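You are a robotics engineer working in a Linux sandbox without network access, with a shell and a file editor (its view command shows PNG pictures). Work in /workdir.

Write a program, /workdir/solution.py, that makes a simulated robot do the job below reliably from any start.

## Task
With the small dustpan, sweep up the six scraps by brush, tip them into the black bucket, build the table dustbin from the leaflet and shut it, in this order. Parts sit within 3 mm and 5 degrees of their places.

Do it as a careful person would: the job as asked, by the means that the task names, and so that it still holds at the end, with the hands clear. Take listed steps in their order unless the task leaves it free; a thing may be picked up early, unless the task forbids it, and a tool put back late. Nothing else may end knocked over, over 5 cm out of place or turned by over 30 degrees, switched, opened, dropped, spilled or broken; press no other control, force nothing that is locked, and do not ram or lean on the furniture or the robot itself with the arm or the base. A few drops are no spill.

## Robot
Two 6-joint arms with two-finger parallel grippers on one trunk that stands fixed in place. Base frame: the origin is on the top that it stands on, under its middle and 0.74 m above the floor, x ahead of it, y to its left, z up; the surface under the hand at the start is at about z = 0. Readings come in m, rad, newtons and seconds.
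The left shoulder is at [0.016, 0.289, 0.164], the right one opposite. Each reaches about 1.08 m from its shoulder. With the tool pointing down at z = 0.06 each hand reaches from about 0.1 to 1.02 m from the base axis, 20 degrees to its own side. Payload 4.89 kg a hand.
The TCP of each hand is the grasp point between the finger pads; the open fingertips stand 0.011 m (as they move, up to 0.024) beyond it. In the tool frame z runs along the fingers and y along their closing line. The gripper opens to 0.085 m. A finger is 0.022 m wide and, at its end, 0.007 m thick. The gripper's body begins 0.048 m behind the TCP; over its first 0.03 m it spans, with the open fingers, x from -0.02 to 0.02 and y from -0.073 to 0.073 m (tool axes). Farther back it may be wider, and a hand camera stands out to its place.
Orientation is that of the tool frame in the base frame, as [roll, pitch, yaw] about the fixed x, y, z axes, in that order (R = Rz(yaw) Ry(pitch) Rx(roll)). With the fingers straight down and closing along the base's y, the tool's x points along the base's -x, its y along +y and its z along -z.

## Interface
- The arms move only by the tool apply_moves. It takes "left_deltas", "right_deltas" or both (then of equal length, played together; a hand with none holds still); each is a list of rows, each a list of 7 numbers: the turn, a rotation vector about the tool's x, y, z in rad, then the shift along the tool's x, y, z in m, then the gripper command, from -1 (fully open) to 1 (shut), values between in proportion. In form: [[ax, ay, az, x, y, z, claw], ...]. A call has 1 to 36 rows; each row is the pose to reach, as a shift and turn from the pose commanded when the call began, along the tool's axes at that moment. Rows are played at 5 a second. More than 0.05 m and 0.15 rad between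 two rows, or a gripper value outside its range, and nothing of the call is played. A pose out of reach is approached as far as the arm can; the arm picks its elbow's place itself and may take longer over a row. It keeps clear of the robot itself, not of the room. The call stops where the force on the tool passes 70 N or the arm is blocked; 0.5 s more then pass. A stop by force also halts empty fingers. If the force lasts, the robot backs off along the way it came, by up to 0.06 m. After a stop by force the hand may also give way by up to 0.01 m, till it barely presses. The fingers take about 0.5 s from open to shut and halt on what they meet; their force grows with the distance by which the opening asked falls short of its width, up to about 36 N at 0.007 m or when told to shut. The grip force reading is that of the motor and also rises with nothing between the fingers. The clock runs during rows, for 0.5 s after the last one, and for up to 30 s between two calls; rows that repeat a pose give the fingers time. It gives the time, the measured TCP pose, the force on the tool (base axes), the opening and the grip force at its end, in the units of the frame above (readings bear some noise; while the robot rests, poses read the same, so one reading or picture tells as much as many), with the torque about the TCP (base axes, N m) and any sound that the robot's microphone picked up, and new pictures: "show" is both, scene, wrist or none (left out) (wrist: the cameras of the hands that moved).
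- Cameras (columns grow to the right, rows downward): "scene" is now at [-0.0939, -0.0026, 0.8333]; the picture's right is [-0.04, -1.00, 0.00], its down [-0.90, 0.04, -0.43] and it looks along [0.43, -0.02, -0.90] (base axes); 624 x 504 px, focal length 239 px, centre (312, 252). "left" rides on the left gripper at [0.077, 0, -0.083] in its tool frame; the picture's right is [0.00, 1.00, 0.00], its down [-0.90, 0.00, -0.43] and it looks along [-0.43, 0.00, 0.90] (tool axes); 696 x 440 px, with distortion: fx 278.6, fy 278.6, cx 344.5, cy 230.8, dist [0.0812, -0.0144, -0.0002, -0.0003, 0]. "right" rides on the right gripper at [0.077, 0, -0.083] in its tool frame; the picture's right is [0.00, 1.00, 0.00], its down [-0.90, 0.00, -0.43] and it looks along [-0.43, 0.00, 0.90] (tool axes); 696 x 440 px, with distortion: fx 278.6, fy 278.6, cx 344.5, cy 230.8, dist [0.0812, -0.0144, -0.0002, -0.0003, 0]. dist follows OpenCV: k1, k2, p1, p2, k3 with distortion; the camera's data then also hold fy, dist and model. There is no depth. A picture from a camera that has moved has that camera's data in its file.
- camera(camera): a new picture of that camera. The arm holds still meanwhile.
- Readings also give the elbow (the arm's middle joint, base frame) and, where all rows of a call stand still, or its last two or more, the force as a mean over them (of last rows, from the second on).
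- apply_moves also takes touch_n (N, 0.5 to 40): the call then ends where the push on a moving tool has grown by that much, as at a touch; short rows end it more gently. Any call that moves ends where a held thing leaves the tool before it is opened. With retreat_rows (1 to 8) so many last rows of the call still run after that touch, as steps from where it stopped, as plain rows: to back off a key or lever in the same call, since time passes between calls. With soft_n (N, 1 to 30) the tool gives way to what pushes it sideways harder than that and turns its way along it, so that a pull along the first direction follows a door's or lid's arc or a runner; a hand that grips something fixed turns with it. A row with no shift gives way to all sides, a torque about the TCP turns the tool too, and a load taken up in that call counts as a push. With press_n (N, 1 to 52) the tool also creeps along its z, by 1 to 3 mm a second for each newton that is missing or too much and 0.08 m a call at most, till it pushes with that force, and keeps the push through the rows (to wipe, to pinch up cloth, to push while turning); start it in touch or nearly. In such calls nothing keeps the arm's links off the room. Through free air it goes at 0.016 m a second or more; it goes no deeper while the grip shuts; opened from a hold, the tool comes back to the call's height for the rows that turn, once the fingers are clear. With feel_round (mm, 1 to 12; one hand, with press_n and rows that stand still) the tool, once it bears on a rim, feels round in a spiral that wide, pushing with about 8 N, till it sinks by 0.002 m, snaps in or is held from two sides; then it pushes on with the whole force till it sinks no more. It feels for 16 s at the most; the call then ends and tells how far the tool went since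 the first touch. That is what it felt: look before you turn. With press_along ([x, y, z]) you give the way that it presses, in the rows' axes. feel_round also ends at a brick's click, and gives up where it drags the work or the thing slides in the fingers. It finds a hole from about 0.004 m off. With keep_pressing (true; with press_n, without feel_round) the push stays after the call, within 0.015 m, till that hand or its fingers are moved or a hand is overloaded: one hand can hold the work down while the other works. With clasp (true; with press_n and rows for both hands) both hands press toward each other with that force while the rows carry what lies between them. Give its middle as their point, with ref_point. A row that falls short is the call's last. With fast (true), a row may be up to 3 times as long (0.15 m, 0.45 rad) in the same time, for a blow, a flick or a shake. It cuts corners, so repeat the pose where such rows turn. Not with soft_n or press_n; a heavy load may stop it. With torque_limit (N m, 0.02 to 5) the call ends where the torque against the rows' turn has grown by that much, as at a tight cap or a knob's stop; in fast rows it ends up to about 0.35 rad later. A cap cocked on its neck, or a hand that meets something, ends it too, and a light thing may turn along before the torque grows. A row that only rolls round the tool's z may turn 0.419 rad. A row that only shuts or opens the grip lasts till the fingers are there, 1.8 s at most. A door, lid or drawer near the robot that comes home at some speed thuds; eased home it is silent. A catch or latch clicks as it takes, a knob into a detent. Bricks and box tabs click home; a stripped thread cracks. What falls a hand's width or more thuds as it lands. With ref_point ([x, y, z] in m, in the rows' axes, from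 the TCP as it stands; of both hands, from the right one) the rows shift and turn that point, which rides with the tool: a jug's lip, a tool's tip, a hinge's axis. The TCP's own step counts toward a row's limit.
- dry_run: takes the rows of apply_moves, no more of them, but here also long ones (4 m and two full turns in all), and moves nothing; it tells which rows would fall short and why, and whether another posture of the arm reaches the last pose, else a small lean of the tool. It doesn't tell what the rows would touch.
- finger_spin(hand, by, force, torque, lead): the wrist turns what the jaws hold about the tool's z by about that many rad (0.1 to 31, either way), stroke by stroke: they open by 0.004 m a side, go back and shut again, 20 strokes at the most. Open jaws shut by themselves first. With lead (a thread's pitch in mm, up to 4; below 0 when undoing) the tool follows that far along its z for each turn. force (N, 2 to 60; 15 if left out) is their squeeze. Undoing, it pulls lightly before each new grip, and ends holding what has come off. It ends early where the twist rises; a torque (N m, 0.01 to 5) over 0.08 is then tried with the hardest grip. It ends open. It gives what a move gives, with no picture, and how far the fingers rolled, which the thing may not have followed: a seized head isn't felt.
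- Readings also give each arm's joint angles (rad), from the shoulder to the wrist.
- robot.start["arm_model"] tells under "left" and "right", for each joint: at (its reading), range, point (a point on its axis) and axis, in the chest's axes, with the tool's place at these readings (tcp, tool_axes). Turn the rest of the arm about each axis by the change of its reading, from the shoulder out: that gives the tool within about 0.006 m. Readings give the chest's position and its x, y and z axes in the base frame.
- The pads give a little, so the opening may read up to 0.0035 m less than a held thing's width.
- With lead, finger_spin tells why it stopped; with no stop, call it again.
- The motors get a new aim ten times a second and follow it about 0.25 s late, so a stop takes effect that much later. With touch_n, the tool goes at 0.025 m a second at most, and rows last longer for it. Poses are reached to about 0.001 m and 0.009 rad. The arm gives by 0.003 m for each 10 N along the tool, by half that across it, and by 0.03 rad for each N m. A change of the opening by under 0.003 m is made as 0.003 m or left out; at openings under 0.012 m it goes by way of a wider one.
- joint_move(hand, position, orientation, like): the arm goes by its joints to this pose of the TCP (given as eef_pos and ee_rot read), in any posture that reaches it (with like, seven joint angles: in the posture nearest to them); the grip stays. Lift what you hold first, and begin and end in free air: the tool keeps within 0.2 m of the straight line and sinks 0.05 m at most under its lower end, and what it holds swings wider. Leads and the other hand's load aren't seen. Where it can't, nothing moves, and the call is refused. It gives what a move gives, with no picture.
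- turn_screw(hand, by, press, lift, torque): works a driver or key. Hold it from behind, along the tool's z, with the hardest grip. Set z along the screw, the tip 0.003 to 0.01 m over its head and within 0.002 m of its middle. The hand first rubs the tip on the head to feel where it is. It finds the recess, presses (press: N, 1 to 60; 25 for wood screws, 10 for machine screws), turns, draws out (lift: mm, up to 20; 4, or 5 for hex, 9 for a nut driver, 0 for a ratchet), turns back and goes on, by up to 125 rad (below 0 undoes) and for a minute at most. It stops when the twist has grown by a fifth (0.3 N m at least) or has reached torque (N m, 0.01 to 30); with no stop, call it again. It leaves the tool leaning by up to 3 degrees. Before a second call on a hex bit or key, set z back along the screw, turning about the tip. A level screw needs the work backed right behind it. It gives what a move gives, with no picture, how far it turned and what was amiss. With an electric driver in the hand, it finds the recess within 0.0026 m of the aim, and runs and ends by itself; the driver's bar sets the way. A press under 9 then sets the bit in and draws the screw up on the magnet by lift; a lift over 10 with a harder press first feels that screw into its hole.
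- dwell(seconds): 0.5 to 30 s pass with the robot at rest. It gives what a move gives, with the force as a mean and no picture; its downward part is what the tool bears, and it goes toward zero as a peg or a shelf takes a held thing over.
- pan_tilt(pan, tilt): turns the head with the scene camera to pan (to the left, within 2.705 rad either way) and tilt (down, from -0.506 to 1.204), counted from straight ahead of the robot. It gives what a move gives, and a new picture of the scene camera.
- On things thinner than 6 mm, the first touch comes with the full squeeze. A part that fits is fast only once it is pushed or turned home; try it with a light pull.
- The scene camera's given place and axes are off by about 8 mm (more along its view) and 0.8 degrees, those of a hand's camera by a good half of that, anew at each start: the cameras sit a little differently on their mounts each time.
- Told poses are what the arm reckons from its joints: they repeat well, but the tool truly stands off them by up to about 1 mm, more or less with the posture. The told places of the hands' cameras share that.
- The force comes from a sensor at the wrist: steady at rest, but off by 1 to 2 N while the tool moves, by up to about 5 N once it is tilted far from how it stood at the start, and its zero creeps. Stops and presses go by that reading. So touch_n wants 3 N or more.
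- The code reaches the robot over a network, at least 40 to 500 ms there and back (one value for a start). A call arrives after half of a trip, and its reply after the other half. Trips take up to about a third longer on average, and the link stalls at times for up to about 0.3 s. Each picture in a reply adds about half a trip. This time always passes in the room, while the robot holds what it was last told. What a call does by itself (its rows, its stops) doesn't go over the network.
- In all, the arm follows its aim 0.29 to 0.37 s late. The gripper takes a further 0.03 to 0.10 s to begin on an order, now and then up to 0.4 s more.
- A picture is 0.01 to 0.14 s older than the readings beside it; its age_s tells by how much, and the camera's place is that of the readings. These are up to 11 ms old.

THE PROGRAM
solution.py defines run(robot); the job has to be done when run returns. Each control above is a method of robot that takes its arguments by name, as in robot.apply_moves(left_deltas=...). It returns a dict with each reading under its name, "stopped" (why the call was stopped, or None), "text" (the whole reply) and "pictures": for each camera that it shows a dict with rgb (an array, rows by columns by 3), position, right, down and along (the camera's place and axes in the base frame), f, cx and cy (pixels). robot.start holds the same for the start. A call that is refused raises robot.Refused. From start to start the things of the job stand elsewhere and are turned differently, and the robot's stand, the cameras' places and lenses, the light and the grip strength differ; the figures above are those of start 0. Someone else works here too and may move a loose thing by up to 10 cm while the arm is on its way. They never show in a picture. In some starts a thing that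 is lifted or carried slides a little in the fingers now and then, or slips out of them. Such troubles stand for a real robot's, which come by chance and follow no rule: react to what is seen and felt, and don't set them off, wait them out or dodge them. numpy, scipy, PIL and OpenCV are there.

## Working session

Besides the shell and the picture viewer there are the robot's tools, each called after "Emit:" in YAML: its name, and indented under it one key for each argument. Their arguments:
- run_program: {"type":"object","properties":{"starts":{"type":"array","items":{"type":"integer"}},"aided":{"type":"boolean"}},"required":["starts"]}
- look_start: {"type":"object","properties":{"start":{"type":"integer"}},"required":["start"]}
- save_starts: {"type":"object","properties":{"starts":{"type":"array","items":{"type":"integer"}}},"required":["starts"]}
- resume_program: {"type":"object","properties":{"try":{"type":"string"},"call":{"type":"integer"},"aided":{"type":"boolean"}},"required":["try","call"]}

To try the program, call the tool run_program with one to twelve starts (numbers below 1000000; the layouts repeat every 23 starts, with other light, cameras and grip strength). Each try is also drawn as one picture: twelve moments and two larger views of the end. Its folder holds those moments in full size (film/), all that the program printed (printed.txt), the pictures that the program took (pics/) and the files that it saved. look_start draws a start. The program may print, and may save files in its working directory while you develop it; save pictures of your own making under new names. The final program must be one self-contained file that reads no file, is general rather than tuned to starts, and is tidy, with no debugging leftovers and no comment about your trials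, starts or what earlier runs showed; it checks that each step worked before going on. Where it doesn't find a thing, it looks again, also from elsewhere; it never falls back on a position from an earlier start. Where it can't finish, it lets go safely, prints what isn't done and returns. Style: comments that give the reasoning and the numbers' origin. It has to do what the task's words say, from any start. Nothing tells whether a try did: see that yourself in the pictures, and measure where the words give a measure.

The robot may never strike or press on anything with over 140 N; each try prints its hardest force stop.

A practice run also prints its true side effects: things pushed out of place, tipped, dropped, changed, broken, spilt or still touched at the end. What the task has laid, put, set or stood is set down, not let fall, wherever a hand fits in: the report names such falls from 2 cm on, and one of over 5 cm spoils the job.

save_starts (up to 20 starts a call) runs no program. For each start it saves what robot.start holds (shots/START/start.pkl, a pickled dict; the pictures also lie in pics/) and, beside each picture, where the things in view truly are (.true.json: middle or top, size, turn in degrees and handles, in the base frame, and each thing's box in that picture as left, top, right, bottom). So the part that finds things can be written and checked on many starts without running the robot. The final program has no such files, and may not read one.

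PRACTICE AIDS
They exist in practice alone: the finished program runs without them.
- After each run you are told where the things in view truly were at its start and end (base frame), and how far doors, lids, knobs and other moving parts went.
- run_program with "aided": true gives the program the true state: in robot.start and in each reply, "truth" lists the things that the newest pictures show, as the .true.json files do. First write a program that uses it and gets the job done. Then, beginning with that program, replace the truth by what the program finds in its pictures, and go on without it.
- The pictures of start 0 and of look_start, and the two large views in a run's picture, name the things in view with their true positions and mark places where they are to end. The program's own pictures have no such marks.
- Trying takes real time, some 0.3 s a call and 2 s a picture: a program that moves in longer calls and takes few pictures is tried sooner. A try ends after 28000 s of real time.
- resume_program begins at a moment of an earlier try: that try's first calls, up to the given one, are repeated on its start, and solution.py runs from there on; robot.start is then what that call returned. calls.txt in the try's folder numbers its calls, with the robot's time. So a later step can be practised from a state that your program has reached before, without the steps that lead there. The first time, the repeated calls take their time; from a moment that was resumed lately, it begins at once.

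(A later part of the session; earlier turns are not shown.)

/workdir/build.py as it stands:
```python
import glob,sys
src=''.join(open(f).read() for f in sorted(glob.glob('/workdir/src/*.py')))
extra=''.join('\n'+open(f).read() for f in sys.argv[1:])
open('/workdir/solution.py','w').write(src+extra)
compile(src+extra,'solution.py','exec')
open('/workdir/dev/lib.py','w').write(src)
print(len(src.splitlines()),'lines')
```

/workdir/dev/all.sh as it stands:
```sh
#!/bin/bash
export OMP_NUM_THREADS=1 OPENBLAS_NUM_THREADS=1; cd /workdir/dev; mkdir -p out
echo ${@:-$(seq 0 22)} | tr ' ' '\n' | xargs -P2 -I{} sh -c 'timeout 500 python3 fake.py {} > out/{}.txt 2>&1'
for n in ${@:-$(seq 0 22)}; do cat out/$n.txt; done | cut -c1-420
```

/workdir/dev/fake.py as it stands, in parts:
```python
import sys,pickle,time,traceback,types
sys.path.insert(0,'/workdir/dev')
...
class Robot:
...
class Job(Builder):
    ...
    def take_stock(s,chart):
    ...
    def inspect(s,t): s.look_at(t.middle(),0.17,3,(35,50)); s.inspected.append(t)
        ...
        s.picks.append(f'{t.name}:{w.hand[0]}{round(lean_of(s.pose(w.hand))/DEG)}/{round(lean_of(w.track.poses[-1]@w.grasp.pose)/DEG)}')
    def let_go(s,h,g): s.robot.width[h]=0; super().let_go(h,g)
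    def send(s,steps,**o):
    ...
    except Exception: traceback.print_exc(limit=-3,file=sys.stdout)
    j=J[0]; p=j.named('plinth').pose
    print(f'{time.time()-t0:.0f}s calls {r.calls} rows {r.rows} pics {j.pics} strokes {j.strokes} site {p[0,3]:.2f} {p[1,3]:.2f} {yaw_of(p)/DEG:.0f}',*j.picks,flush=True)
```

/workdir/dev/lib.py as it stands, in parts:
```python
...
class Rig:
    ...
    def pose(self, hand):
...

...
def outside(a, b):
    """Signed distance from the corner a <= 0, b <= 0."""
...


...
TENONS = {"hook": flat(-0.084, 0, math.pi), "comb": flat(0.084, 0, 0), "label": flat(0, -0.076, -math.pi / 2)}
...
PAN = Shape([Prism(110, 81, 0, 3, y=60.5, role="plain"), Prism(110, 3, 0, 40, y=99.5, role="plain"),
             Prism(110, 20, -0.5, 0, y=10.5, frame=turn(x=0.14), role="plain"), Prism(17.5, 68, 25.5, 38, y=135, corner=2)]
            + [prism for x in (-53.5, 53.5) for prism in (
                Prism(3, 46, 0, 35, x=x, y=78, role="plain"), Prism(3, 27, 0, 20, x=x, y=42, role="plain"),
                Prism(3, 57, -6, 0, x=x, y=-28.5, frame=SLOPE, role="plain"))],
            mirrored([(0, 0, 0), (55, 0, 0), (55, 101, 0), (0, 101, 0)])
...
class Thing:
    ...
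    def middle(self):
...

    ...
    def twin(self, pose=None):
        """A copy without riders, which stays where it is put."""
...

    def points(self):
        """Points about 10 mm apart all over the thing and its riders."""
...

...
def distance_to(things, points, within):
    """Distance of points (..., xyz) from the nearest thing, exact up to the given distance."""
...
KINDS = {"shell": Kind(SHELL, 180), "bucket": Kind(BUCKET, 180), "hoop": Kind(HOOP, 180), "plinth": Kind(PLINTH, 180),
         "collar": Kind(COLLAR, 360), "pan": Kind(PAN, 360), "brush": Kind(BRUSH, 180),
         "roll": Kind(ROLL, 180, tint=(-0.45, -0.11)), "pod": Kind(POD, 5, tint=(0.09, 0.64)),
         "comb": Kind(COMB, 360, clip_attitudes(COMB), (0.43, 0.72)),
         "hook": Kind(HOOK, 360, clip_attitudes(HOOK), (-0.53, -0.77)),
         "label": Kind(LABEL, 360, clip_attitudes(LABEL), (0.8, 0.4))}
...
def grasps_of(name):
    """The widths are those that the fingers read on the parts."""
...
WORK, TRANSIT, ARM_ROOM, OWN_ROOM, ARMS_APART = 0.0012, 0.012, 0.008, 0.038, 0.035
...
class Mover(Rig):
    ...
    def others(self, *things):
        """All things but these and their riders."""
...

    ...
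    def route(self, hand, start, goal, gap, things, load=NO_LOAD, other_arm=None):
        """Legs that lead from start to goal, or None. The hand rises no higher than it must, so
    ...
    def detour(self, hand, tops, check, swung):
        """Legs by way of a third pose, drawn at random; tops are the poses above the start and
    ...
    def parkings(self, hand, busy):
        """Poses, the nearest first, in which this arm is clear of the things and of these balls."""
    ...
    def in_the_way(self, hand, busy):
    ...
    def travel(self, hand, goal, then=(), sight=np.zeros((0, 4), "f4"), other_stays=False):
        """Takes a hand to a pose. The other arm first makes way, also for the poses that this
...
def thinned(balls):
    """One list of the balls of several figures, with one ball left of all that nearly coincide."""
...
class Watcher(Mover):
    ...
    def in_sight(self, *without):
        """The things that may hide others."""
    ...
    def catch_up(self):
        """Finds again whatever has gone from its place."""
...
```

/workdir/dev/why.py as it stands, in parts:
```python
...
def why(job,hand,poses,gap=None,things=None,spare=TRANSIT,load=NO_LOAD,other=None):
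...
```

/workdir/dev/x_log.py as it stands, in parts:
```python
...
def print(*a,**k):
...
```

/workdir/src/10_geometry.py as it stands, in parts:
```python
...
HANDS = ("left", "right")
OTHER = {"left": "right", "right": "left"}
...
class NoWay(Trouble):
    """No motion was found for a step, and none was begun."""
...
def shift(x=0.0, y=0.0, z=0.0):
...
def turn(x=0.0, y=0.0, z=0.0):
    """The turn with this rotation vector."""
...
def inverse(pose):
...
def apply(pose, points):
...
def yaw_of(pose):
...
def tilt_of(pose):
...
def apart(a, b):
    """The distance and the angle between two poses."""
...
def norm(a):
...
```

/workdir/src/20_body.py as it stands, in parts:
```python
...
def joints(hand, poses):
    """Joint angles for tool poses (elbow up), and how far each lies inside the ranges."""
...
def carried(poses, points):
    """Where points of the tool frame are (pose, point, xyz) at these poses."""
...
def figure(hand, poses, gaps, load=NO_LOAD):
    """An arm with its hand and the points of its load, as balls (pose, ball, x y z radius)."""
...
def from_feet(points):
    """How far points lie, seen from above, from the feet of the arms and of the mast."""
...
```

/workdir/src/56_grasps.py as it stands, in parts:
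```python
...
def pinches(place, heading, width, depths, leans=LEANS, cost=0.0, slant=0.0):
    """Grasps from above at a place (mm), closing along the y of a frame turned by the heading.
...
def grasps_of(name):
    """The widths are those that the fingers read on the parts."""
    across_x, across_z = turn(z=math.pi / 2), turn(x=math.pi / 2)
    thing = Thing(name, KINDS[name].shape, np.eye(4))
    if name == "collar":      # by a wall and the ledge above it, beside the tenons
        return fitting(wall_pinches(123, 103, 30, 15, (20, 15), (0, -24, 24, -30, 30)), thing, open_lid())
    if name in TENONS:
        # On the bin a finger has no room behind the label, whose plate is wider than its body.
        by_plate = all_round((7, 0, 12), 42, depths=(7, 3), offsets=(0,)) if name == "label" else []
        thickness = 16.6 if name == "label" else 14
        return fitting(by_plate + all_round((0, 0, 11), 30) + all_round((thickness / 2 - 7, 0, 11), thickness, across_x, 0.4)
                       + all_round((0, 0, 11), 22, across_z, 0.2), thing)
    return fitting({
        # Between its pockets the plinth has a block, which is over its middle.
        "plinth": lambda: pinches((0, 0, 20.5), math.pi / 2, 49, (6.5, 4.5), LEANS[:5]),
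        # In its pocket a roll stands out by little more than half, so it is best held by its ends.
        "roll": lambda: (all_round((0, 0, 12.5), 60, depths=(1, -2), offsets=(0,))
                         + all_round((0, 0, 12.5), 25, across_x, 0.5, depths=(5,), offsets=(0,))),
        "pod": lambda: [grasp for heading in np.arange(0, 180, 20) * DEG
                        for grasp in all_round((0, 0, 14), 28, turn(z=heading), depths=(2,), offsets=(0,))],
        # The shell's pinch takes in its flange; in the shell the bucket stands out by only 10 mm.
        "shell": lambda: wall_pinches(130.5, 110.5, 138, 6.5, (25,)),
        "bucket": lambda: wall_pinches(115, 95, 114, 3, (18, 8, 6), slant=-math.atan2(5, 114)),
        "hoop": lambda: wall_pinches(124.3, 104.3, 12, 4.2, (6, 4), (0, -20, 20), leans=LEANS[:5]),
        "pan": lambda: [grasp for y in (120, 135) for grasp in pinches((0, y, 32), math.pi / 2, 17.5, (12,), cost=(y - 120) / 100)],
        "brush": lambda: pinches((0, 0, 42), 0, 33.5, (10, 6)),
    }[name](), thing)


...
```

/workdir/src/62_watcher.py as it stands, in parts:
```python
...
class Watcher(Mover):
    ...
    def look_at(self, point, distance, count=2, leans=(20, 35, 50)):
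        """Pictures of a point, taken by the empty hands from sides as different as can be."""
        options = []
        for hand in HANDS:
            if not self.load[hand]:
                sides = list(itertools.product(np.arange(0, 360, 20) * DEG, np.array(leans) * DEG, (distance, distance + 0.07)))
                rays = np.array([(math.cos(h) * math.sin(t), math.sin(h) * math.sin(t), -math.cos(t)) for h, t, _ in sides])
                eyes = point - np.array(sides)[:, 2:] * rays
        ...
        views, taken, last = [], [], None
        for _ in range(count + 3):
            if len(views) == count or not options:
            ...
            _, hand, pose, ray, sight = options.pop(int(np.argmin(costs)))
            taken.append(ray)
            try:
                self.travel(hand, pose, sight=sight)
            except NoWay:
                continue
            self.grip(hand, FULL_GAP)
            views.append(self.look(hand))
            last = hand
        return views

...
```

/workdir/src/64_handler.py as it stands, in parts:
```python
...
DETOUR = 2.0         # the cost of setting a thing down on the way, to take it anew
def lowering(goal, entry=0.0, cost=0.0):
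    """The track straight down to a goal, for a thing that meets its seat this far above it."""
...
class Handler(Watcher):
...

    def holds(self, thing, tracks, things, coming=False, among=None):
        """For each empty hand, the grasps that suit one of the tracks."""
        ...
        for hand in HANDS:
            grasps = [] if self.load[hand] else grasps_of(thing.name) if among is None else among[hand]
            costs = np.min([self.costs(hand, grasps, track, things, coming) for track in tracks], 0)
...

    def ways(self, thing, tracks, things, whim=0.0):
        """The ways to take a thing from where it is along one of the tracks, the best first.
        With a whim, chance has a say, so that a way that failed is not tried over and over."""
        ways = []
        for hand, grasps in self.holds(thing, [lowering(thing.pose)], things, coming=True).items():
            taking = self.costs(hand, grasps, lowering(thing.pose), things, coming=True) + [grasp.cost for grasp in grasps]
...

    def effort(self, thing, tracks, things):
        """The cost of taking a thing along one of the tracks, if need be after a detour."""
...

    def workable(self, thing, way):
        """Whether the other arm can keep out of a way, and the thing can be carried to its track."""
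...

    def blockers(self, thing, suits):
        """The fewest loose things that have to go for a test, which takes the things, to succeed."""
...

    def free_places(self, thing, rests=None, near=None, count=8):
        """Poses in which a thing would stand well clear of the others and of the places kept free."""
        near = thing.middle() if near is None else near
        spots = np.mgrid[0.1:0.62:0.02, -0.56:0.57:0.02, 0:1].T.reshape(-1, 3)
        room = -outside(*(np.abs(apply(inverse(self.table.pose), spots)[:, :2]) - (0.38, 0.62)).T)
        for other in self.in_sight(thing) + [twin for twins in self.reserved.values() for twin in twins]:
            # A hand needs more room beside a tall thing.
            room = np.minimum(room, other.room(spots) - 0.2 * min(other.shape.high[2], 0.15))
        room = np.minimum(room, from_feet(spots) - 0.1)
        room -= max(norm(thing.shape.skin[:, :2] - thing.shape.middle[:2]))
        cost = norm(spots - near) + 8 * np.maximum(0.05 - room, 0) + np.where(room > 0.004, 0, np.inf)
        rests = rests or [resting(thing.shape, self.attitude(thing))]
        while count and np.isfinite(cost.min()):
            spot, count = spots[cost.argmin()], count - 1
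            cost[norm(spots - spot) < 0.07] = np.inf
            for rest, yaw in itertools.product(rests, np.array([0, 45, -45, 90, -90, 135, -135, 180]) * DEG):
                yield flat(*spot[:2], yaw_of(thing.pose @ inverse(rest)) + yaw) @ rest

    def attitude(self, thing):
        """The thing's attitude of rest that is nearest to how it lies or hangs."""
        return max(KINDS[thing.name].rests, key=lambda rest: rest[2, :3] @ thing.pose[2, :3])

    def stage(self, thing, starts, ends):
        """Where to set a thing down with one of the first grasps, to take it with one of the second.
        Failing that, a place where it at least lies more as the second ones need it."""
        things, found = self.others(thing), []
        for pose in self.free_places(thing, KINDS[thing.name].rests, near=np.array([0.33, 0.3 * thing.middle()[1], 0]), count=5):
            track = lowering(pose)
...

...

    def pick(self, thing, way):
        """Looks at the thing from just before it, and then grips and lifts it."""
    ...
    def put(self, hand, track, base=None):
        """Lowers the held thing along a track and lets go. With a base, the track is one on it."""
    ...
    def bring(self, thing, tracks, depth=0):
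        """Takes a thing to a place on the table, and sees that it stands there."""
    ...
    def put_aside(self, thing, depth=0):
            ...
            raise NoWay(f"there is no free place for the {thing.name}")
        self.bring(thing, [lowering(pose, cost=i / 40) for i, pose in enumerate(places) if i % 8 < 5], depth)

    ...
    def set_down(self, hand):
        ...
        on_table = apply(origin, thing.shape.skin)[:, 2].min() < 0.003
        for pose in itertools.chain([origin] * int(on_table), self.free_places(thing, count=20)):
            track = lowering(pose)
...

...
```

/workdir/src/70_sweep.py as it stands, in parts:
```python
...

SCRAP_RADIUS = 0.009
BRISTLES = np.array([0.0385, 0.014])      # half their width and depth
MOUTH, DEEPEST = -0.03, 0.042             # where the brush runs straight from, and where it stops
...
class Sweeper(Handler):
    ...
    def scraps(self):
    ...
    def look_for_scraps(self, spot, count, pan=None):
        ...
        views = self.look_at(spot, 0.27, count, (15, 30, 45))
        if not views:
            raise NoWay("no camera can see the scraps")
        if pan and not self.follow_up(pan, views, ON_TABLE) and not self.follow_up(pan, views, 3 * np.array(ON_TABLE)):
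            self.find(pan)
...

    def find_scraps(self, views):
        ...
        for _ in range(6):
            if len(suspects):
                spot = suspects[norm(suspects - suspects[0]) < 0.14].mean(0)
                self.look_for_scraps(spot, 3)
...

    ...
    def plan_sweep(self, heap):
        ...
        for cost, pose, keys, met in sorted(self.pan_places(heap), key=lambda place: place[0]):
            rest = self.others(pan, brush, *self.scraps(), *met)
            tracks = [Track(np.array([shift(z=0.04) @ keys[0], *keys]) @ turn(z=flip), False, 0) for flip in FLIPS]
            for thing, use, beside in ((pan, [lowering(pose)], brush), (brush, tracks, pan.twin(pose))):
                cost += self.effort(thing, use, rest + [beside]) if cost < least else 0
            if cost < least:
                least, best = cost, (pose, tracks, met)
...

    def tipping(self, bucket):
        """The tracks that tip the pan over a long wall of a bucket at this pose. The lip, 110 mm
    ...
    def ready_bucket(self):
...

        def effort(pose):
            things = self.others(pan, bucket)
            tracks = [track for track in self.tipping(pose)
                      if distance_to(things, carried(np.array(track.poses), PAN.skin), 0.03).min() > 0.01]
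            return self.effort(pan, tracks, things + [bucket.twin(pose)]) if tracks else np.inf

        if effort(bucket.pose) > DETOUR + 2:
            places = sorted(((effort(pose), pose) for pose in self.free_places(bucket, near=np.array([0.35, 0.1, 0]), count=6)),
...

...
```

```bash
cd /workdir; python3 - <<'EOF'
p='/workdir/src/64_handler.py'; s=open(p).read()
old=s[s.index("    def free_places(self"):s.index("    def attitude(self")]
new='''    def free_places(self, thing, rests=None, near=None, count=8):
        """Poses, the best first, in which a thing would stand well clear of the others and of the
        places kept free: so many for each of its rests and eight headings."""
        cell, near = 0.01, thing.middle() if near is None else near
        spots = np.moveaxis(np.mgrid[-0.1:0.8:cell, -0.75:0.75:cell, 0:1][..., 0], 0, -1)
        room = np.minimum(-outside(*(np.abs(apply(inverse(self.table.pose), spots)[..., :2]) - (0.38, 0.62)).transpose(2, 0, 1)),
                          from_feet(spots) - 0.06)
        for other in self.in_sight(thing) + [twin for twins in self.reserved.values() for twin in twins]:
            # A hand needs more room beside a tall thing.
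            room = np.minimum(room, other.room(spots) - 0.2 * min(other.shape.high[2], 0.15))
        # Close to an arm's base, only the other arm can reach a thing.
        remote = norm(spots - near) + 3 * np.maximum(0.2 - from_feet(spots), 0)
        places, reach = [], math.ceil(thing.shape.radius / cell) + 1
        for rest, eighth in itertools.product(rests or [self.attitude(thing)], range(-3, 5)):
            turned = turn(z=yaw_of(thing.pose @ inverse(rest)) + eighth * math.pi / 4) @ rest
            outline = np.rint(apply(turned, thing.shape.skin)[:, 1::-1] / cell).astype("i4") + reach
            covered = cv2.fillConvexPoly(np.zeros((2 * reach + 1,) * 2, "u1"), cv2.convexHull(outline), 1)
            spare = ndimage.minimum_filter(room, footprint=covered, mode="constant")
            cost = np.where(spare > 0.008, remote + 8 * np.maximum(0.05 - spare, 0) + 0.01 * abs(eighth), np.inf)
            for _ in range(count):
                best = np.unravel_index(cost.argmin(), cost.shape)
                if np.isfinite(cost[best]):
                    places.append((cost[best], shift(*spots[best]) @ turned))
                    cost[norm(spots - spots[best]) < 0.07] = np.inf
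        return [pose for _, pose in sorted(places, key=lambda place: place[0])]

'''
s=s.replace(old,new)
s=s.replace("""        self.bring(thing, [lowering(pose, cost=i / 40) for i, pose in enumerate(places) if i % 8 < 5], depth)""","""        self.bring(thing, [lowering(pose, cost=i / 40) for i, pose in enumerate(places[:32])], depth)""")
s=s.replace("itertools.chain([origin] * int(on_table), self.free_places(thing, count=20))","[origin] * int(on_table) + self.free_places(thing, count=20)")
open(p,'w').write(s)
p='/workdir/dev/fake.py'; s=open(p).read()
s=s.replace("    def let_go(s,h,g)","""    def workable(s,thing,way):
        ok=super().workable(thing,way)
        if not ok and os.environ.get('DBG'):
            hand,other,grasp=way.hand,OTHER[way.hand],way.grasp; load=apply(inverse(thing.pose@grasp.pose),thing.points()); r=[]
            for poses in (lowering(thing.pose).poses,way.track.poses):
                busy=thinned(figure(hand,np.array(poses)@grasp.pose,grasp.opening,load)); r.append((s.in_the_way(other,busy),len(s.parkings(other,busy))))
            a,b=lowering(thing.pose).poses[0]@grasp.pose,way.track.poses[0]@grasp.pose
            print('  unworkable',thing.name,hand,r,why(s,hand,np.array([a,b]),grasp.width,s.others(thing),TRANSIT,load),joints(hand,np.array([a,b]))[0].round(1).tolist())
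        return ok
    def stage(s,thing,starts,ends,*a):
        if os.environ.get('DBG'): print('  stage',thing.name,thing.middle().round(2),{h:(len(starts[h]),len(ends[h])) for h in HANDS})
        r=super().stage(thing,starts,ends,*a)
        if os.environ.get('DBG'): print('   ->',[(round(t.cost,1),t.poses[-1][:2,3].round(2).tolist()) for t in r])
        return r
    def let_go(s,h,g)""").replace("import sys,pickle","import os,sys,pickle")
s=s.replace("    j=J[0]; p=","    j=J[0]; pickle.dump([(t.name,t.pose) for t in j.things],open(f'/workdir/dev/out/e{n}.pkl','wb')); p=")
open(p,'w').write(s)
EOF
python3 build.py dev/x_log.py; cd dev; DBG=1 PART=s ./all.sh 4 7 8 9 10 >/dev/null; for n in 4 7 8 9 10; do head -9 out/$n.txt | cut -c1-250; tail -1 out/$n.txt; done
```

```text
2343 lines
--- 4
Trouble: no hand can take the pan as it is needed.
Trouble: no hand can take the pan as it is needed.
Trouble: no hand can take the pan as it is needed.
Trouble: no hand can take the pan as it is needed.
Trouble: no hand can take the pan as it is needed.
Trouble: no hand can take the pan as it is needed.
Stopped: no hand can take the pan as it is needed.
17s calls 36 rows 431 pics 19 strokes 0 site 0.47 -0.60 64 plinth:r15/15
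17s calls 36 rows 431 pics 19 strokes 0 site 0.47 -0.60 64 plinth:r15/15
--- 7
  unworkable pan right [(np.False_, 35), (np.True_, 0)] n=2  [[1.3, 0.0, 2.3, 2.1, 2.0, -1.0], [0.8, 0.7, 1.0, 1.3, 1.0, 0.9]]
  unworkable pan right [(np.False_, 35), (np.True_, 0)] n=2  [[1.3, 0.1, 2.3, 2.1, 2.0, -1.0], [0.8, 0.8, 1.0, 1.3, 1.0, 0.8]]
  unworkable pan right [(np.False_, 35), (np.True_, 0)] n=2  [[1.1, -0.1, 2.4, 2.3, 1.8, 1.9], [0.9, 0.7, 1.1, 1.6, 1.2, -2.1]]
  stage pan [ 0.17 -0.13  0.02] {'left': (32, 0), 'right': (32, 24)}
   -> [(np.float64(0.5), [0.06, 0.27]), (np.float64(0.6), [-0.04, -0.2]), (np.float64(1.0), [0.09, 0.15]), (np.float64(1.0), [0.01, 0.12])]
  unworkable pan right [(np.False_, 6), (np.True_, 0)] n=2 0:hand52/shell-3 [[1.3, 0.3, 2.3, 3.1, 1.4, 2.9], [0.8, 0.7, 1.0, 1.3, 1.0, 0.9]]
  unworkable pan right [(np.False_, 6), (np.True_, 0)] n=2 0:hand46/shell-3 [[1.2, 0.5, 2.4, 3.6, 1.3, 2.9], [0.8, 0.8, 0.9, 1.1, 0.9, 0.7]]
  unworkable pan right [(np.False_, 6), (np.True_, 0)] n=2 0:hand46/shell-3 [[1.3, 0.3, 2.3, 3.1, 1.4, 2.9], [0.8, 0.8, 1.0, 1.3, 1.0, 0.8]]
41s calls 225 rows 2196 pics 82 strokes 4 site 0.51 -0.56 24 plinth:r0/0 roll:r15/15 pan:r15/15 brush:r14/15 pan:r0/0 pan:l15/15 pan:l15/15 pan:l15/15 pan:l15/15 pan:l15/15 pan:l15/15 pan:l15/15 pan:l15/15 pan:l15/15
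--- 8
  unworkable pan right [(np.False_, 38), (np.True_, 0)] n=2  [[1.3, -0.3, 2.6, 2.3, 1.8, 1.6], [0.9, 0.9, 0.6, 1.3, 1.2, -2.2]]
  unworkable pan right [(np.False_, 38), (np.True_, 0)] n=2  [[1.3, -0.3, 2.6, 2.3, 1.8, -1.6], [0.9, 0.9, 0.6, 1.3, 1.2, 0.9]]
  unworkable pan right [(np.False_, 38), (np.True_, 0)] n=2  [[1.4, -0.3, 2.6, 2.3, 1.8, 1.6], [0.8, 1.0, 0.5, 1.3, 1.2, -2.2]]
  stage pan [ 0.09 -0.17  0.02] {'left': (20, 0), 'right': (44, 8)}
   -> [(np.float64(0.4), [0.58, -0.49]), (np.float64(0.5), [0.63, -0.54]), (np.float64(0.5), [0.64, -0.47]), (np.float64(0.5), [0.62, -0.43])]
  unworkable pan right [(np.False_, 38), (np.True_, 0)] n=2  [[-0.8, 0.0, 2.4, 2.5, 1.3, -1.3], [0.9, 0.9, 0.6, 1.3, 1.2, -2.2]]
  unworkable pan right [(np.False_, 38), (np.True_, 0)] n=2  [[-0.8, 0.0, 2.4, 2.5, 1.3, 1.9], [0.9, 0.9, 0.6, 1.3, 1.2, 0.9]]
  unworkable pan right [(np.False_, 38), (np.True_, 0)] n=2  [[-0.8, 0.0, 2.4, 2.5, 1.3, -1.3], [0.8, 1.0, 0.5, 1.3, 1.2, -2.2]]
36s calls 229 rows 2199 pics 88 strokes 4 site 0.20 -0.05 125 hook:r0/0 label:l0/0 pan:r15/15 brush:r15/15 pan:r15/15 pan:r0/0 pan:r0/0 pan:r0/0 pan:r0/0 pan:r0/0 pan:r0/0 pan:r0/0 pan:r0/0 pan:r0/0
--- 9
  unworkable pan right [(np.True_, 37), (np.True_, 0)] n=2  [[1.3, 0.1, 2.2, 2.0, 1.9, -0.8], [0.8, 1.0, 0.6, 1.1, 1.1, 0.8]]
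  unworkable pan right [(np.True_, 36), (np.True_, 0)] n=2  [[1.3, 0.2, 2.2, 1.9, 1.9, -0.7], [0.8, 1.0, 0.5, 1.1, 1.1, 0.8]]
  unworkable pan right [(np.True_, 37), (np.True_, 0)] n=2  [[1.1, -0.0, 2.3, 2.2, 1.8, 2.2], [0.9, 0.9, 0.7, 1.4, 1.2, -2.2]]
  stage pan [ 0.14 -0.11  0.02] {'left': (14, 0), 'right': (32, 16)}
   -> [(np.float64(0.5), [0.66, -0.47]), (np.float64(0.6), [0.63, -0.53]), (np.float64(0.6), [0.63, -0.6]), (np.float64(0.6), [0.65, -0.57])]
  unworkable pan right [(np.False_, 38), (np.True_, 0)] n=2  [[-0.3, 0.2, 2.5, 3.2, 1.5, -0.1], [0.8, 1.0, 0.6, 1.1, 1.1, -2.3]]
  unworkable pan right [(np.False_, 38), (np.True_, 0)] n=2  [[-0.3, 0.2, 2.5, 3.2, 1.5, -0.1], [0.8, 1.0, 0.5, 1.1, 1.1, -2.3]]
  unworkable pan right [(np.False_, 38), (np.True_, 0)] n=2  [[-0.3, 0.1, 2.3, 2.7, 1.6, -0.1], [0.9, 0.9, 0.7, 1.4, 1.2, -2.2]]
30s calls 195 rows 1984 pics 78 strokes 4 site 0.44 -0.54 175 plinth:r0/0 pan:r30/30 brush:l31/30 pan:r0/0 pan:r0/0 pan:r0/0 pan:r0/0 pan:r0/0 pan:r0/0 pan:r0/0 pan:r0/0 pan:r0/0 pan:r0/0
--- 10
  unworkable pan right [(np.False_, 32), (np.True_, 0)] n=2  [[-1.0, 0.1, 2.2, 1.6, 1.3, 0.2], [0.7, 0.3, 1.9, 2.4, 0.7, 1.7]]
  unworkable pan right [(np.False_, 32), (np.True_, 0)] n=2  [[-1.0, 0.1, 2.2, 1.6, 1.3, -2.9], [0.7, 0.3, 1.9, 2.4, 0.7, -1.4]]
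  unworkable pan right [(np.False_, 32), (np.True_, 0)] n=2  [[-1.0, 0.1, 2.2, 1.6, 1.4, 0.2], [0.7, 0.3, 1.9, 2.4, 0.6, 1.7]]
  stage pan [ 0.33 -0.47  0.02] {'left': (8, 0), 'right': (40, 8)}
   -> [(np.float64(0.8), [0.5, -0.6]), (np.float64(0.9), [0.57, -0.59]), (np.float64(1.0), [0.64, -0.57]), (np.float64(1.0), [0.67, -0.5])]
  unworkable pan right [(np.False_, 32), (np.True_, 0)] n=2  [[-1.5, -0.1, 2.7, 2.4, 0.8, -1.8], [0.7, 0.3, 1.9, 2.4, 0.7, -1.4]]
  unworkable pan right [(np.False_, 32), (np.True_, 0)] n=2  [[-1.5, -0.1, 2.7, 2.4, 0.8, 1.3], [0.7, 0.3, 1.9, 2.4, 0.7, 1.7]]
  unworkable pan right [(np.False_, 32), (np.True_, 0)] n=2  [[-1.6, -0.1, 2.7, 2.3, 0.8, 1.2], [0.7, 0.3, 1.9, 2.4, 0.6, 1.7]]
31s calls 208 rows 1933 pics 85 strokes 4 site 0.17 -0.10 17 comb:r0/0 label:r15/15 pan:r15/15 brush:r14/15 pan:r0/0 pan:r0/0 pan:r0/0 pan:r0/0 pan:r0/0 pan:r0/0 pan:r0/0 pan:r0/0 pan:r0/0 pan:r0/0
```

```bash
cd /workdir; python3 - <<'EOF'
p='/workdir/src/64_handler.py'; s=open(p).read()
old=s[s.index("    def effort(self"):s.index("    def blockers(self")]
new='''    def has_room(self, thing, hand, grasp, track):
        """Whether the other arm can keep out of the way while a hand takes a thing along a track."""
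        load = apply(inverse(thing.pose @ grasp.pose), thing.points())
        busy = thinned(figure(hand, np.array(track.poses) @ grasp.pose, grasp.opening, load))
        return not self.in_the_way(OTHER[hand], busy) or bool(self.parkings(OTHER[hand], busy))

    def best_way(self, thing, tracks, whim=0.0):
        """The best way for which there is room, and a route from the thing to the track; or None."""
        here = lowering(thing.pose)
        for way in self.ways(thing, tracks, whim)[:8]:
            _, hand, grasp, track = way
            if self.has_room(thing, hand, grasp, track) and self.has_room(thing, hand, grasp, here) and self.route(
                    hand, here.poses[0] @ grasp.pose, track.poses[0] @ grasp.pose, grasp.width, self.others(thing),
                    apply(inverse(thing.pose @ grasp.pose), thing.points())):
                return way
        return None

    def effort(self, thing, tracks):
        """The cost of taking a thing along one of the tracks, if need be after a detour."""
        if way := self.best_way(thing, tracks):
            return way.cost
        for hand, track in itertools.product(HANDS, tracks):
            costs = self.costs(hand, grasps_of(thing.name), track, self.others(thing))
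            if np.isfinite(costs.min()) and self.has_room(thing, hand, grasps_of(thing.name)[costs.argmin()], track):
                return 1 + DETOUR + costs.min()
        return np.inf

    @contextlib.contextmanager
    def supposing(self, moved=(), gone=()):
        """For planning: some things stand at other poses for the time being, and some are gone."""
        things, poses = self.things, [(thing, thing.pose.copy()) for thing, _ in moved]
        self.things = self.others(*gone)
        try:
            for thing, pose in moved:
                thing.put(pose)
            yield
        finally:
            self.things = things
            for thing, pose in poses:
                thing.put(pose)

'''
s=s.replace(old,new)
s=s.replace('''    def ways(self, thing, tracks, things, whim=0.0):''','''    def ways(self, thing, tracks, whim=0.0):''')
s=s.replace('''        ways = []
        for hand, grasps in self.holds(''','''        ways, things = [], self.others(thing)
        for hand, grasps in self.holds(''')
s=s.replace('''    def holds(self, thing, tracks, things, coming=False, among=None):''','''    def holds(self, thing, tracks, things, coming=False):''')
s=s.replace('''grasps_of(thing.name) if among is None else among[hand]''','''grasps_of(thing.name)''')
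old=s[s.index("    def stage(self"):s.index("    def pick(self")]
new='''    def stage(self, thing, tracks, starts, ends):
        """Where to set a thing down with one of the first grasps, to take it along the tracks with one
        of the second. Failing that, places where a clip at least lies more as it is needed."""
        things, found = self.others(thing), []
        for pose in self.free_places(thing, KINDS[thing.name].rests, near=np.array([0.33, 0.3 * thing.middle()[1], 0]), count=5):
            track = lowering(pose)
            putting = min(self.costs(hand, starts[hand], track, things).min(initial=np.inf) for hand in HANDS)
            if np.isfinite(putting):
                taking = min(self.costs(hand, ends[hand], track, things, True).min(initial=np.inf) for hand in HANDS)
                found.append((putting + taking + norm(pose[:2, 3] - thing.pose[:2, 3]), putting + tilt_of(pose), pose))
            if sum(np.isfinite(entry[0]) for entry in found) >= 16:
                break
        stages = []
        for cost, _, pose in sorted(found, key=lambda entry: entry[0]):
            with self.supposing([(thing, pose)]):
                if np.isfinite(cost) and len(stages) < 4 and self.best_way(thing, tracks):
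                    stages.append(lowering(pose, cost=cost))
        return stages or [lowering(pose, cost=cost) for _, cost, pose in sorted(found, key=lambda entry: entry[1])[:4]
                          if tilt_of(pose) < tilt_of(thing.pose) - 0.3]

    def take(self, thing, tracks, whim=0.0, depth=0):
        """Picks a thing up in a way that suits one of the tracks, and returns that way."""
        for _ in range(5):
            self.catch_up()
            if thing.name in TENONS and thing not in self.inspected:
                self.inspect(thing)
            if way := self.best_way(thing, tracks, whim):
                self.pick(thing, way)
                return way
            if depth > 2:
                break
            here, things = [lowering(thing.pose)], self.others(thing)
            starts, ends = self.holds(thing, here, things, coming=True), self.holds(thing, tracks, things)
            if any(starts.values()) and any(ends.values()) and (stages := self.stage(thing, tracks, starts, ends)):
                self.bring(thing, stages, depth=3)
                continue
            blockers = self.blockers(thing, lambda: self.best_way(thing, tracks))
            if not any(starts.values()):
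                blockers = blockers or self.blockers(thing, lambda: any(self.holds(thing, here, self.others(thing), True).values()))
            if not blockers:
                break
            self.reserved[thing] = [thing.twin(track.poses[-1]) for track in here + tracks[:1]]
            try:
                for blocker in blockers:
                    self.put_aside(blocker, depth + 1)
            finally:
                del self.reserved[thing]
        raise NoWay(f"no hand can take the {thing.name} as it is needed")

'''
s=s.replace(old,new)
old=s[s.index("    def blockers(self"):s.index("    def free_places(self")]
new='''    def blockers(self, thing, test):
        """The fewest loose things that have to go for a test to succeed; none, if that would not help."""
        found = sorted((other for other in self.others(thing) if other.loose), key=lambda other: -other.shape.radius)
        for other in [None] + found:
            fewer = [blocker for blocker in found if blocker is not other]
            with self.supposing(gone=fewer):
                if test():
                    found = fewer
                elif other is None:
                    return []
        return found

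'''
s=s.replace(old,new)
open(p,'w').write(s)
p='/workdir/src/70_sweep.py'; s=open(p).read()
s=s.replace("""            rest = self.others(pan, brush, *self.scraps(), *met)
""","")
s=s.replace("""            for thing, use, beside in ((pan, [lowering(pose)], brush), (brush, tracks, pan.twin(pose))):
                cost += self.effort(thing, use, rest + [beside]) if cost < least else 0
""","""            for thing, use, moved in ((pan, [lowering(pose)], []), (brush, tracks, [(pan, pose)])):
                with self.supposing(moved, met + self.scraps()):
                    cost += self.effort(thing, use) if cost < least else 0
""")
old=s[s.index("        def effort(pose):"):s.index("        if effort(bucket.pose)")]
s=s.replace(old,'''        def effort(pose):
            with self.supposing([(bucket, pose)], self.scraps()):
                tracks = [track for track in self.tipping(pose)
                          if distance_to(self.others(pan, bucket), carried(np.array(track.poses), PAN.skin), 0.03).min() > 0.01]
                return self.effort(pan, tracks) if tracks else np.inf

''')
s=s.replace("if effort(bucket.pose) > DETOUR + 2:","if effort(bucket.pose) > DETOUR + 1:")
open(p,'w').write(s)
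p='/workdir/dev/fake.py'; s=open(p).read()
old=s[s.index("    def workable(s"):s.index("    def let_go(s")]
s=s.replace(old,"""    def stage(s,thing,tracks,starts,ends):
        r=super().stage(thing,tracks,starts,ends)
        if os.environ.get('DBG'): print('  stage',thing.name,thing.middle().round(2),{h:(len(starts[h]),len(ends[h])) for h in HANDS},'->',[(round(float(t.cost),1),t.poses[-1][:2,3].round(2).tolist()) for t in r])
        return r
    def blockers(s,thing,test):
        r=super().blockers(thing,test)
        if os.environ.get('DBG'): print('  blockers',thing.name,[t.name for t in r])
        return r
""")
open(p,'w').write(s)
EOF
python3 build.py dev/x_log.py; cd dev; cat > d3.py <<'EOF'
from fake import *
for n in range(23):
    j=Job(Robot(n),n); j.take_stock(None); out=[]
    for t in j.things:
        if t.loose:
            a=j.holds(t,[lowering(t.pose)],j.others(t),True); na=[len(a[h]) for h in HANDS]
            if sum(na)<4:
                b=j.holds(t,[lowering(t.pose)],[o for o in j.others(t) if not o.loose and o.name!='lid'],True); out.append(f"{t.name}{t.middle()[:2].round(2)} {na} alone {[len(b[h]) for h in HANDS]}")
    print(n,*out)
EOF
python3 d3.py
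```

```text
2370 lines
0
1 pod[0.35 0.18] [1, 1] alone [214, 220]
2
3
4 pan[ 0.13 -0.64] [0, 0] alone [0, 0]
5
6
7
8
9
10
11
12
13
14
15
16
17
18 collar[0.52 0.49] [0, 0] alone [304, 0] pan[ 0.22 -0.38] [0, 0] alone [0, 0]
19
20
21
22
```

```bash
cd /workdir; python3 - <<'EOF'
p='/workdir/src/56_grasps.py'; s=open(p).read()
s=s.replace("""        "pan": lambda: [grasp for y in (120, 135) for grasp in pinches((0, y, 32), math.pi / 2, 17.5, (12,), cost=(y - 120) / 100)],
""","""        # Where the pan's handle is out of reach, a wall will do; the fingers stay above the scraps.
        "pan": lambda: ([grasp for y in (120, 135) for grasp in pinches((0, y, 32), math.pi / 2, 17.5, (12,), cost=(y - 120) / 100)]
                        + [grasp for x in (-53.5, 53.5) for grasp in pinches((x, 76, 35), math.pi / 2, 3, (13,), cost=1.5)]),
""")
open(p,'w').write(s)
EOF
python3 build.py dev/x_log.py; cd dev; DBG=1 PART=s ./all.sh 0 1 2 3 4 5 6 7 8 9 10 11 18 | grep -v '^---' | cut -c1-250
```

```text
2372 lines
50s calls 162 rows 2076 pics 53 strokes 3 site 0.19 -0.02 5 pan:l0/0 bucket:r3/3 brush:r15/15 pan:r30/42 pan:l0/0
Trouble: the right hand finds no way to [ 0.49 -0.41  0.15].
Trouble: the right hand finds no way to [ 0.55 -0.45  0.15].
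Trouble: the right hand finds no way to [ 0.55 -0.45  0.15].
76s calls 173 rows 2013 pics 58 strokes 3 site 0.31 0.03 101 pan:r15/15 bucket:r3/3 bucket:r3/3 pan:r15/15 bucket:l3/3 brush:r0/0 pan:l45/27 pan:l0/0
54s calls 182 rows 2203 pics 64 strokes 4 site 0.22 -0.00 55 roll:r0/0 label:r0/0 pan:l15/15 bucket:l15/15 brush:r15/15 pan:l0/72 pan:l15/15
31s calls 126 rows 1652 pics 48 strokes 3 site 0.26 -0.01 171 pan:r15/15 bucket:r3/3 brush:r14/15 pan:r30/42
32s calls 171 rows 1985 pics 57 strokes 3 site 0.47 -0.60 64 plinth:r15/15 pan:r0/0 bucket:l3/3 brush:r44/45 pan:r30/42 pan:r0/0
22s calls 119 rows 1391 pics 48 strokes 4 site 0.24 0.09 24 pan:r15/15 bucket:r15/15 brush:r0/0 pan:r30/42
32s calls 130 rows 1676 pics 52 strokes 2 site 0.38 -0.34 90 plinth:r0/0 pan:r0/0 bucket:r15/15 brush:r1/0 pan:r0/72
51s calls 183 rows 2097 pics 61 strokes 4 site 0.51 -0.56 24 plinth:r0/0 roll:r15/15 pan:r15/15 bucket:l3/3 brush:r14/15 pan:r0/72 pan:r15/15
48s calls 178 rows 2101 pics 65 strokes 4 site 0.20 -0.05 125 hook:r0/0 label:l0/0 pan:r15/15 bucket:l3/3 brush:r15/15 pan:r30/42
54s calls 175 rows 2216 pics 60 strokes 6 site 0.44 -0.54 175 plinth:r0/0 pan:r30/30 bucket:l3/3 brush:l31/30 pan:r30/42 pan:r30/30
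44s calls 180 rows 2141 pics 67 strokes 5 site 0.17 -0.10 17 comb:r0/0 label:r15/15 pan:r15/15 bucket:l3/3 brush:r14/15 pan:r45/27 pan:r15/15
47s calls 165 rows 2014 pics 55 strokes 4 site 0.22 0.01 162 roll:r0/0 pan:r15/15 bucket:r3/3 brush:r2/0 pan:r30/42
60s calls 188 rows 2178 pics 61 strokes 5 site 0.27 0.02 88 roll:r0/0 roll:r0/0 pan:r30/30 bucket:r3/3 brush:r1/0 pan:r45/27 pan:l0/0
```

```bash
cd /workdir; echo '{}' > dev/cfg.json
```

```text
(no output)
```

Emit:
run_program:
  starts: [5]
  aided: true

```text
start 5: the program ran to its end; ended at 167 s after 64 calls; force stops 0; side effects: none; picture: runs/024_start5/film.png
truly, at the start (base frame, m): small dustpan middle [0.195, -0.226, 0.02], turned -93.0 degrees; black bucket middle [0.323, 0.497, 0.057], turned 112.0 degrees; bin plinth middle [0.241, 0.092, 0.011], turned -156.0 degrees; small bag roll middle [0.534, -0.17, 0.013], turned -54.0 degrees; small bag roll middle [0.403, -0.121, 0.013], turned -145.0 degrees; charcoal pod middle [0.37, -0.044, 0.012], turned -15.0 degrees; liner hoop middle [0.41, 0.241, 0.006], turned -101.0 degrees; bin shell middle [0.238, 0.296, 0.069], turned -86.0 degrees; lid collar middle [0.563, 0.449, 0.018], turned 6.0 degrees; brush comb middle [0.356, 0.071, 0.011], turned -105.0 degrees; brush hook middle [0.381, 0.011, 0.012], turned 40.0 degrees; label clip middle [0.453, 0.072, 0.009], turned -20.0 degrees; table bin lid middle [0.556, 0.518, 0.085], turned to 96.0 degrees (shut 0.0, open 96.0); leaflet middle [0.614, 0.118, 0.133], turned -90.0 degrees; hand brush middle [0.435, -0.192, 0.042], turned -10.0 degrees; bristles middle [0.436, -0.184, 0.015], turned to -0.0 degrees (shut -45.0, open 45.0)
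truly, at the end (base frame, m): small dustpan middle [0.195, -0.226, 0.02], turned -93.0 degrees; black bucket middle [0.323, 0.497, 0.057], turned 112.0 degrees; bin plinth middle [0.241, 0.092, 0.011], turned -156.0 degrees; small bag roll middle [0.534, -0.17, 0.013], turned -54.0 degrees; small bag roll middle [0.403, -0.121, 0.013], turned -145.0 degrees; charcoal pod middle [0.37, -0.044, 0.012], turned -15.0 degrees; liner hoop middle [0.41, 0.241, 0.006], turned -101.0 degrees; bin shell middle [0.24, 0.296, 0.069], turned -87.0 degrees; lid collar middle [0.563, 0.449, 0.018], turned 6.0 degrees; brush comb middle [0.356, 0.071, 0.011], turned -105.0 degrees; brush hook middle [0.381, 0.011, 0.012], turned 40.0 degrees; label clip middle [0.453, 0.072, 0.009], turned -20.0 degrees; leaflet middle [0.614, 0.118, 0.133], turned -90.0 degrees; hand brush middle [0.435, -0.192, 0.042], turned -10.0 degrees; table bin lid middle [0.556, 0.518, 0.085], turned to 96.0 degrees (shut 0.0, open 96.0); bristles middle [0.433, -0.201, 0.015], turned to -0.0 degrees (shut -45.0, open 45.0)
truly, parts that move: table bin lid turns from 0 (shut) to 96 (open) degrees: 96 at the start, 96 to 96 on the way, 96 at the end; bristles turns from -45 (shut) to 45 (open) degrees: -0 at the start, -0 to -0 on the way, -0 at the end; bristles turns from -45 (shut) to 45 (open) degrees: -0 at the start, -0 to -0 on the way, -0 at the end; bristles turns from -45 (shut) to 45 (open) degrees: -0 at the start, -0 to -0 on the way, -0 at the end
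Stopped: no camera can see the scraps
```

```bash
cd /workdir; ./lg | tail -n +16 | cut -c1-200 | head -120
```

```text
[  51   136] scraps pic 15 [(186, -115), (192, -43), (246, -81), (312, -113), (252, -141), (294, -45)]
[  59   150] scraps pic 18 [(186, -115), (192, -43), (246, -81), (312, -113), (252, -141), (294, -45)]
[  59   150] RAISE NoWay the left hand finds no way to [0.1  0.69 0.14] in travel
[  59   150] RAISE NoWay the left hand finds no way to [0.18 0.67 0.16] in travel
[  59   150] RAISE NoWay the left hand finds no way to [0.15 0.69 0.16] in travel
[  59   150] RAISE NoWay the left hand finds no way to [0.14 0.7  0.16] in travel
[  59   150] RAISE NoWay the left hand finds no way to [0.16 0.67 0.16] in travel
[  59   150] RAISE NoWay the left hand finds no way to [0.21 0.7  0.23] in travel
[  59   150] RAISE NoWay no camera can see the scraps in look_for_scraps
[  59   150] PRINT Stopped: no camera can see the scraps
[  64   167] END real 126s cpu 41
```

```bash
cd /workdir; python3 - <<'EOF'
p='/workdir/src/70_sweep.py'; s=open(p).read()
s=s.replace("""        if not views:
            raise NoWay("no camera can see the scraps")
""","""        if not views:
            return
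""")
s=s.replace("""            if len(suspects):
""","""            if len(suspects) and len(self.scraps()) < SCRAPS:
""")
s=s.replace("SCRAP_RADIUS = 0.009\n","SCRAPS, SCRAP_RADIUS = 6, 0.009\n")
open(p,'w').write(s)
p='/workdir/src/62_watcher.py'; s=open(p).read()
s=s.replace("(distance, distance + 0.07)))","distance + np.array([0, 0.07, 0.15])))")
s=s.replace("for _ in range(count + 3):","for _ in range(count + 8):")
s=s.replace("""            taken.append(ray)
            try:
                self.travel(hand, pose, sight=sight)
            except NoWay:
                continue
""","""            try:
                self.travel(hand, pose, sight=sight)
            except NoWay:
                options = [option for option in options if option[1] != hand or apart(option[2], pose)[0] > 0.1]
                continue
            taken.append(ray)
""")
open(p,'w').write(s)
EOF
python3 build.py dev/x_log.py
```

```text
2373 lines
```

Emit:
run_program:
  starts: [5]
  aided: true

```text
start 5: the program ran to its end; ended at 695 s after 275 calls; force stops 0; side effects: none; picture: runs/025_start5/film.png
truly, at the start (base frame, m): small dustpan middle [0.195, -0.226, 0.02], turned -93.0 degrees; black bucket middle [0.323, 0.497, 0.057], turned 112.0 degrees; bin plinth middle [0.241, 0.092, 0.011], turned -156.0 degrees; small bag roll middle [0.534, -0.17, 0.013], turned -54.0 degrees; small bag roll middle [0.403, -0.121, 0.013], turned -145.0 degrees; charcoal pod middle [0.37, -0.044, 0.012], turned -15.0 degrees; liner hoop middle [0.41, 0.241, 0.006], turned -101.0 degrees; bin shell middle [0.238, 0.296, 0.069], turned -86.0 degrees; lid collar middle [0.563, 0.449, 0.018], turned 6.0 degrees; brush comb middle [0.356, 0.071, 0.011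], turned -105.0 degrees; brush hook middle [0.381, 0.011, 0.012], turned 40.0 degrees; label clip middle [0.453, 0.072, 0.009], turned -20.0 degrees; table bin lid middle [0.556, 0.518, 0.085], turned to 96.0 degrees (shut 0.0, open 96.0); leaflet middle [0.614, 0.118, 0.133], turned -90.0 degrees; hand brush middle [0.435, -0.192, 0.042], turned -10.0 degrees; bristles middle [0.436, -0.184, 0.015], turned to -0.0 degrees (shut -45.0, open 45.0)
truly, at the end (base frame, m): small dustpan middle [0.198, -0.228, 0.02], turned -93.0 degrees; black bucket middle [0.539, -0.38, 0.057], turned 157.0 degrees; bin plinth middle [0.241, 0.092, 0.011], turned -156.0 degrees; small bag roll middle [0.534, -0.17, 0.013], turned -54.0 degrees; small bag roll middle [0.403, -0.121, 0.013], turned -145.0 degrees; charcoal pod middle [0.37, -0.044, 0.012], turned -15.0 degrees; liner hoop middle [0.41, 0.241, 0.006], turned -101.0 degrees; bin shell middle [0.238, 0.296, 0.069], turned -86.0 degrees; lid collar middle [0.563, 0.449, 0.018], turned 6.0 degrees; brush comb middle [0.356, 0.071, 0.011], turned -105.0 degrees; brush hook middle [0.381, 0.011, 0.012], turned 40.0 degrees; label clip middle [0.453, 0.072, 0.009], turned -20.0 degrees; leaflet middle [0.614, 0.118, 0.133], turned -90.0 degrees; foil crumb middle [0.536, -0.343, 0.022], turned -94.0 degrees; paper crumb middle [0.518, -0.351, 0.006], turned -57.0 degrees; paper crumb middle [0.53, -0.342, 0.01], turned 51.0 degrees
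truly, parts that move: table bin lid turns from 0 (shut) to 96 (open) degrees: 96 at the start, 96 to 96 on the way, 96 at the end; bristles turns from -45 (shut) to 45 (open) degrees: -0 at the start, -0 to -0 on the way, -0 at the end; bristles turns from -45 (shut) to 45 (open) degrees: -0 at the start, -0 to -0 on the way, -0 at the end; bristles turns from -45 (shut) to 45 (open) degrees: -0 at the start, -0 to -0 on the way, -0 at the end; hot water pot lid turns from 0 (shut) to 85 (open) degrees: -0 at the start, -0 to -0 on the way, -0 at the end; bristles turns from -45 (shut) to 45 (open) degrees: -0.1 at the start, -0.1 to -0.1 on the way, -0.1 at the end; bristles turns from -45 (shut) to 45 (open) degrees: -0.2 at the start, -0.2 to -0.2 on the way, -0.2 at the end; bristles turns from -45 (shut) to 45 (open) degrees: 0 at the start, 0 to 0 on the way, 0 at the end
Stopped: something stays in the pan
```

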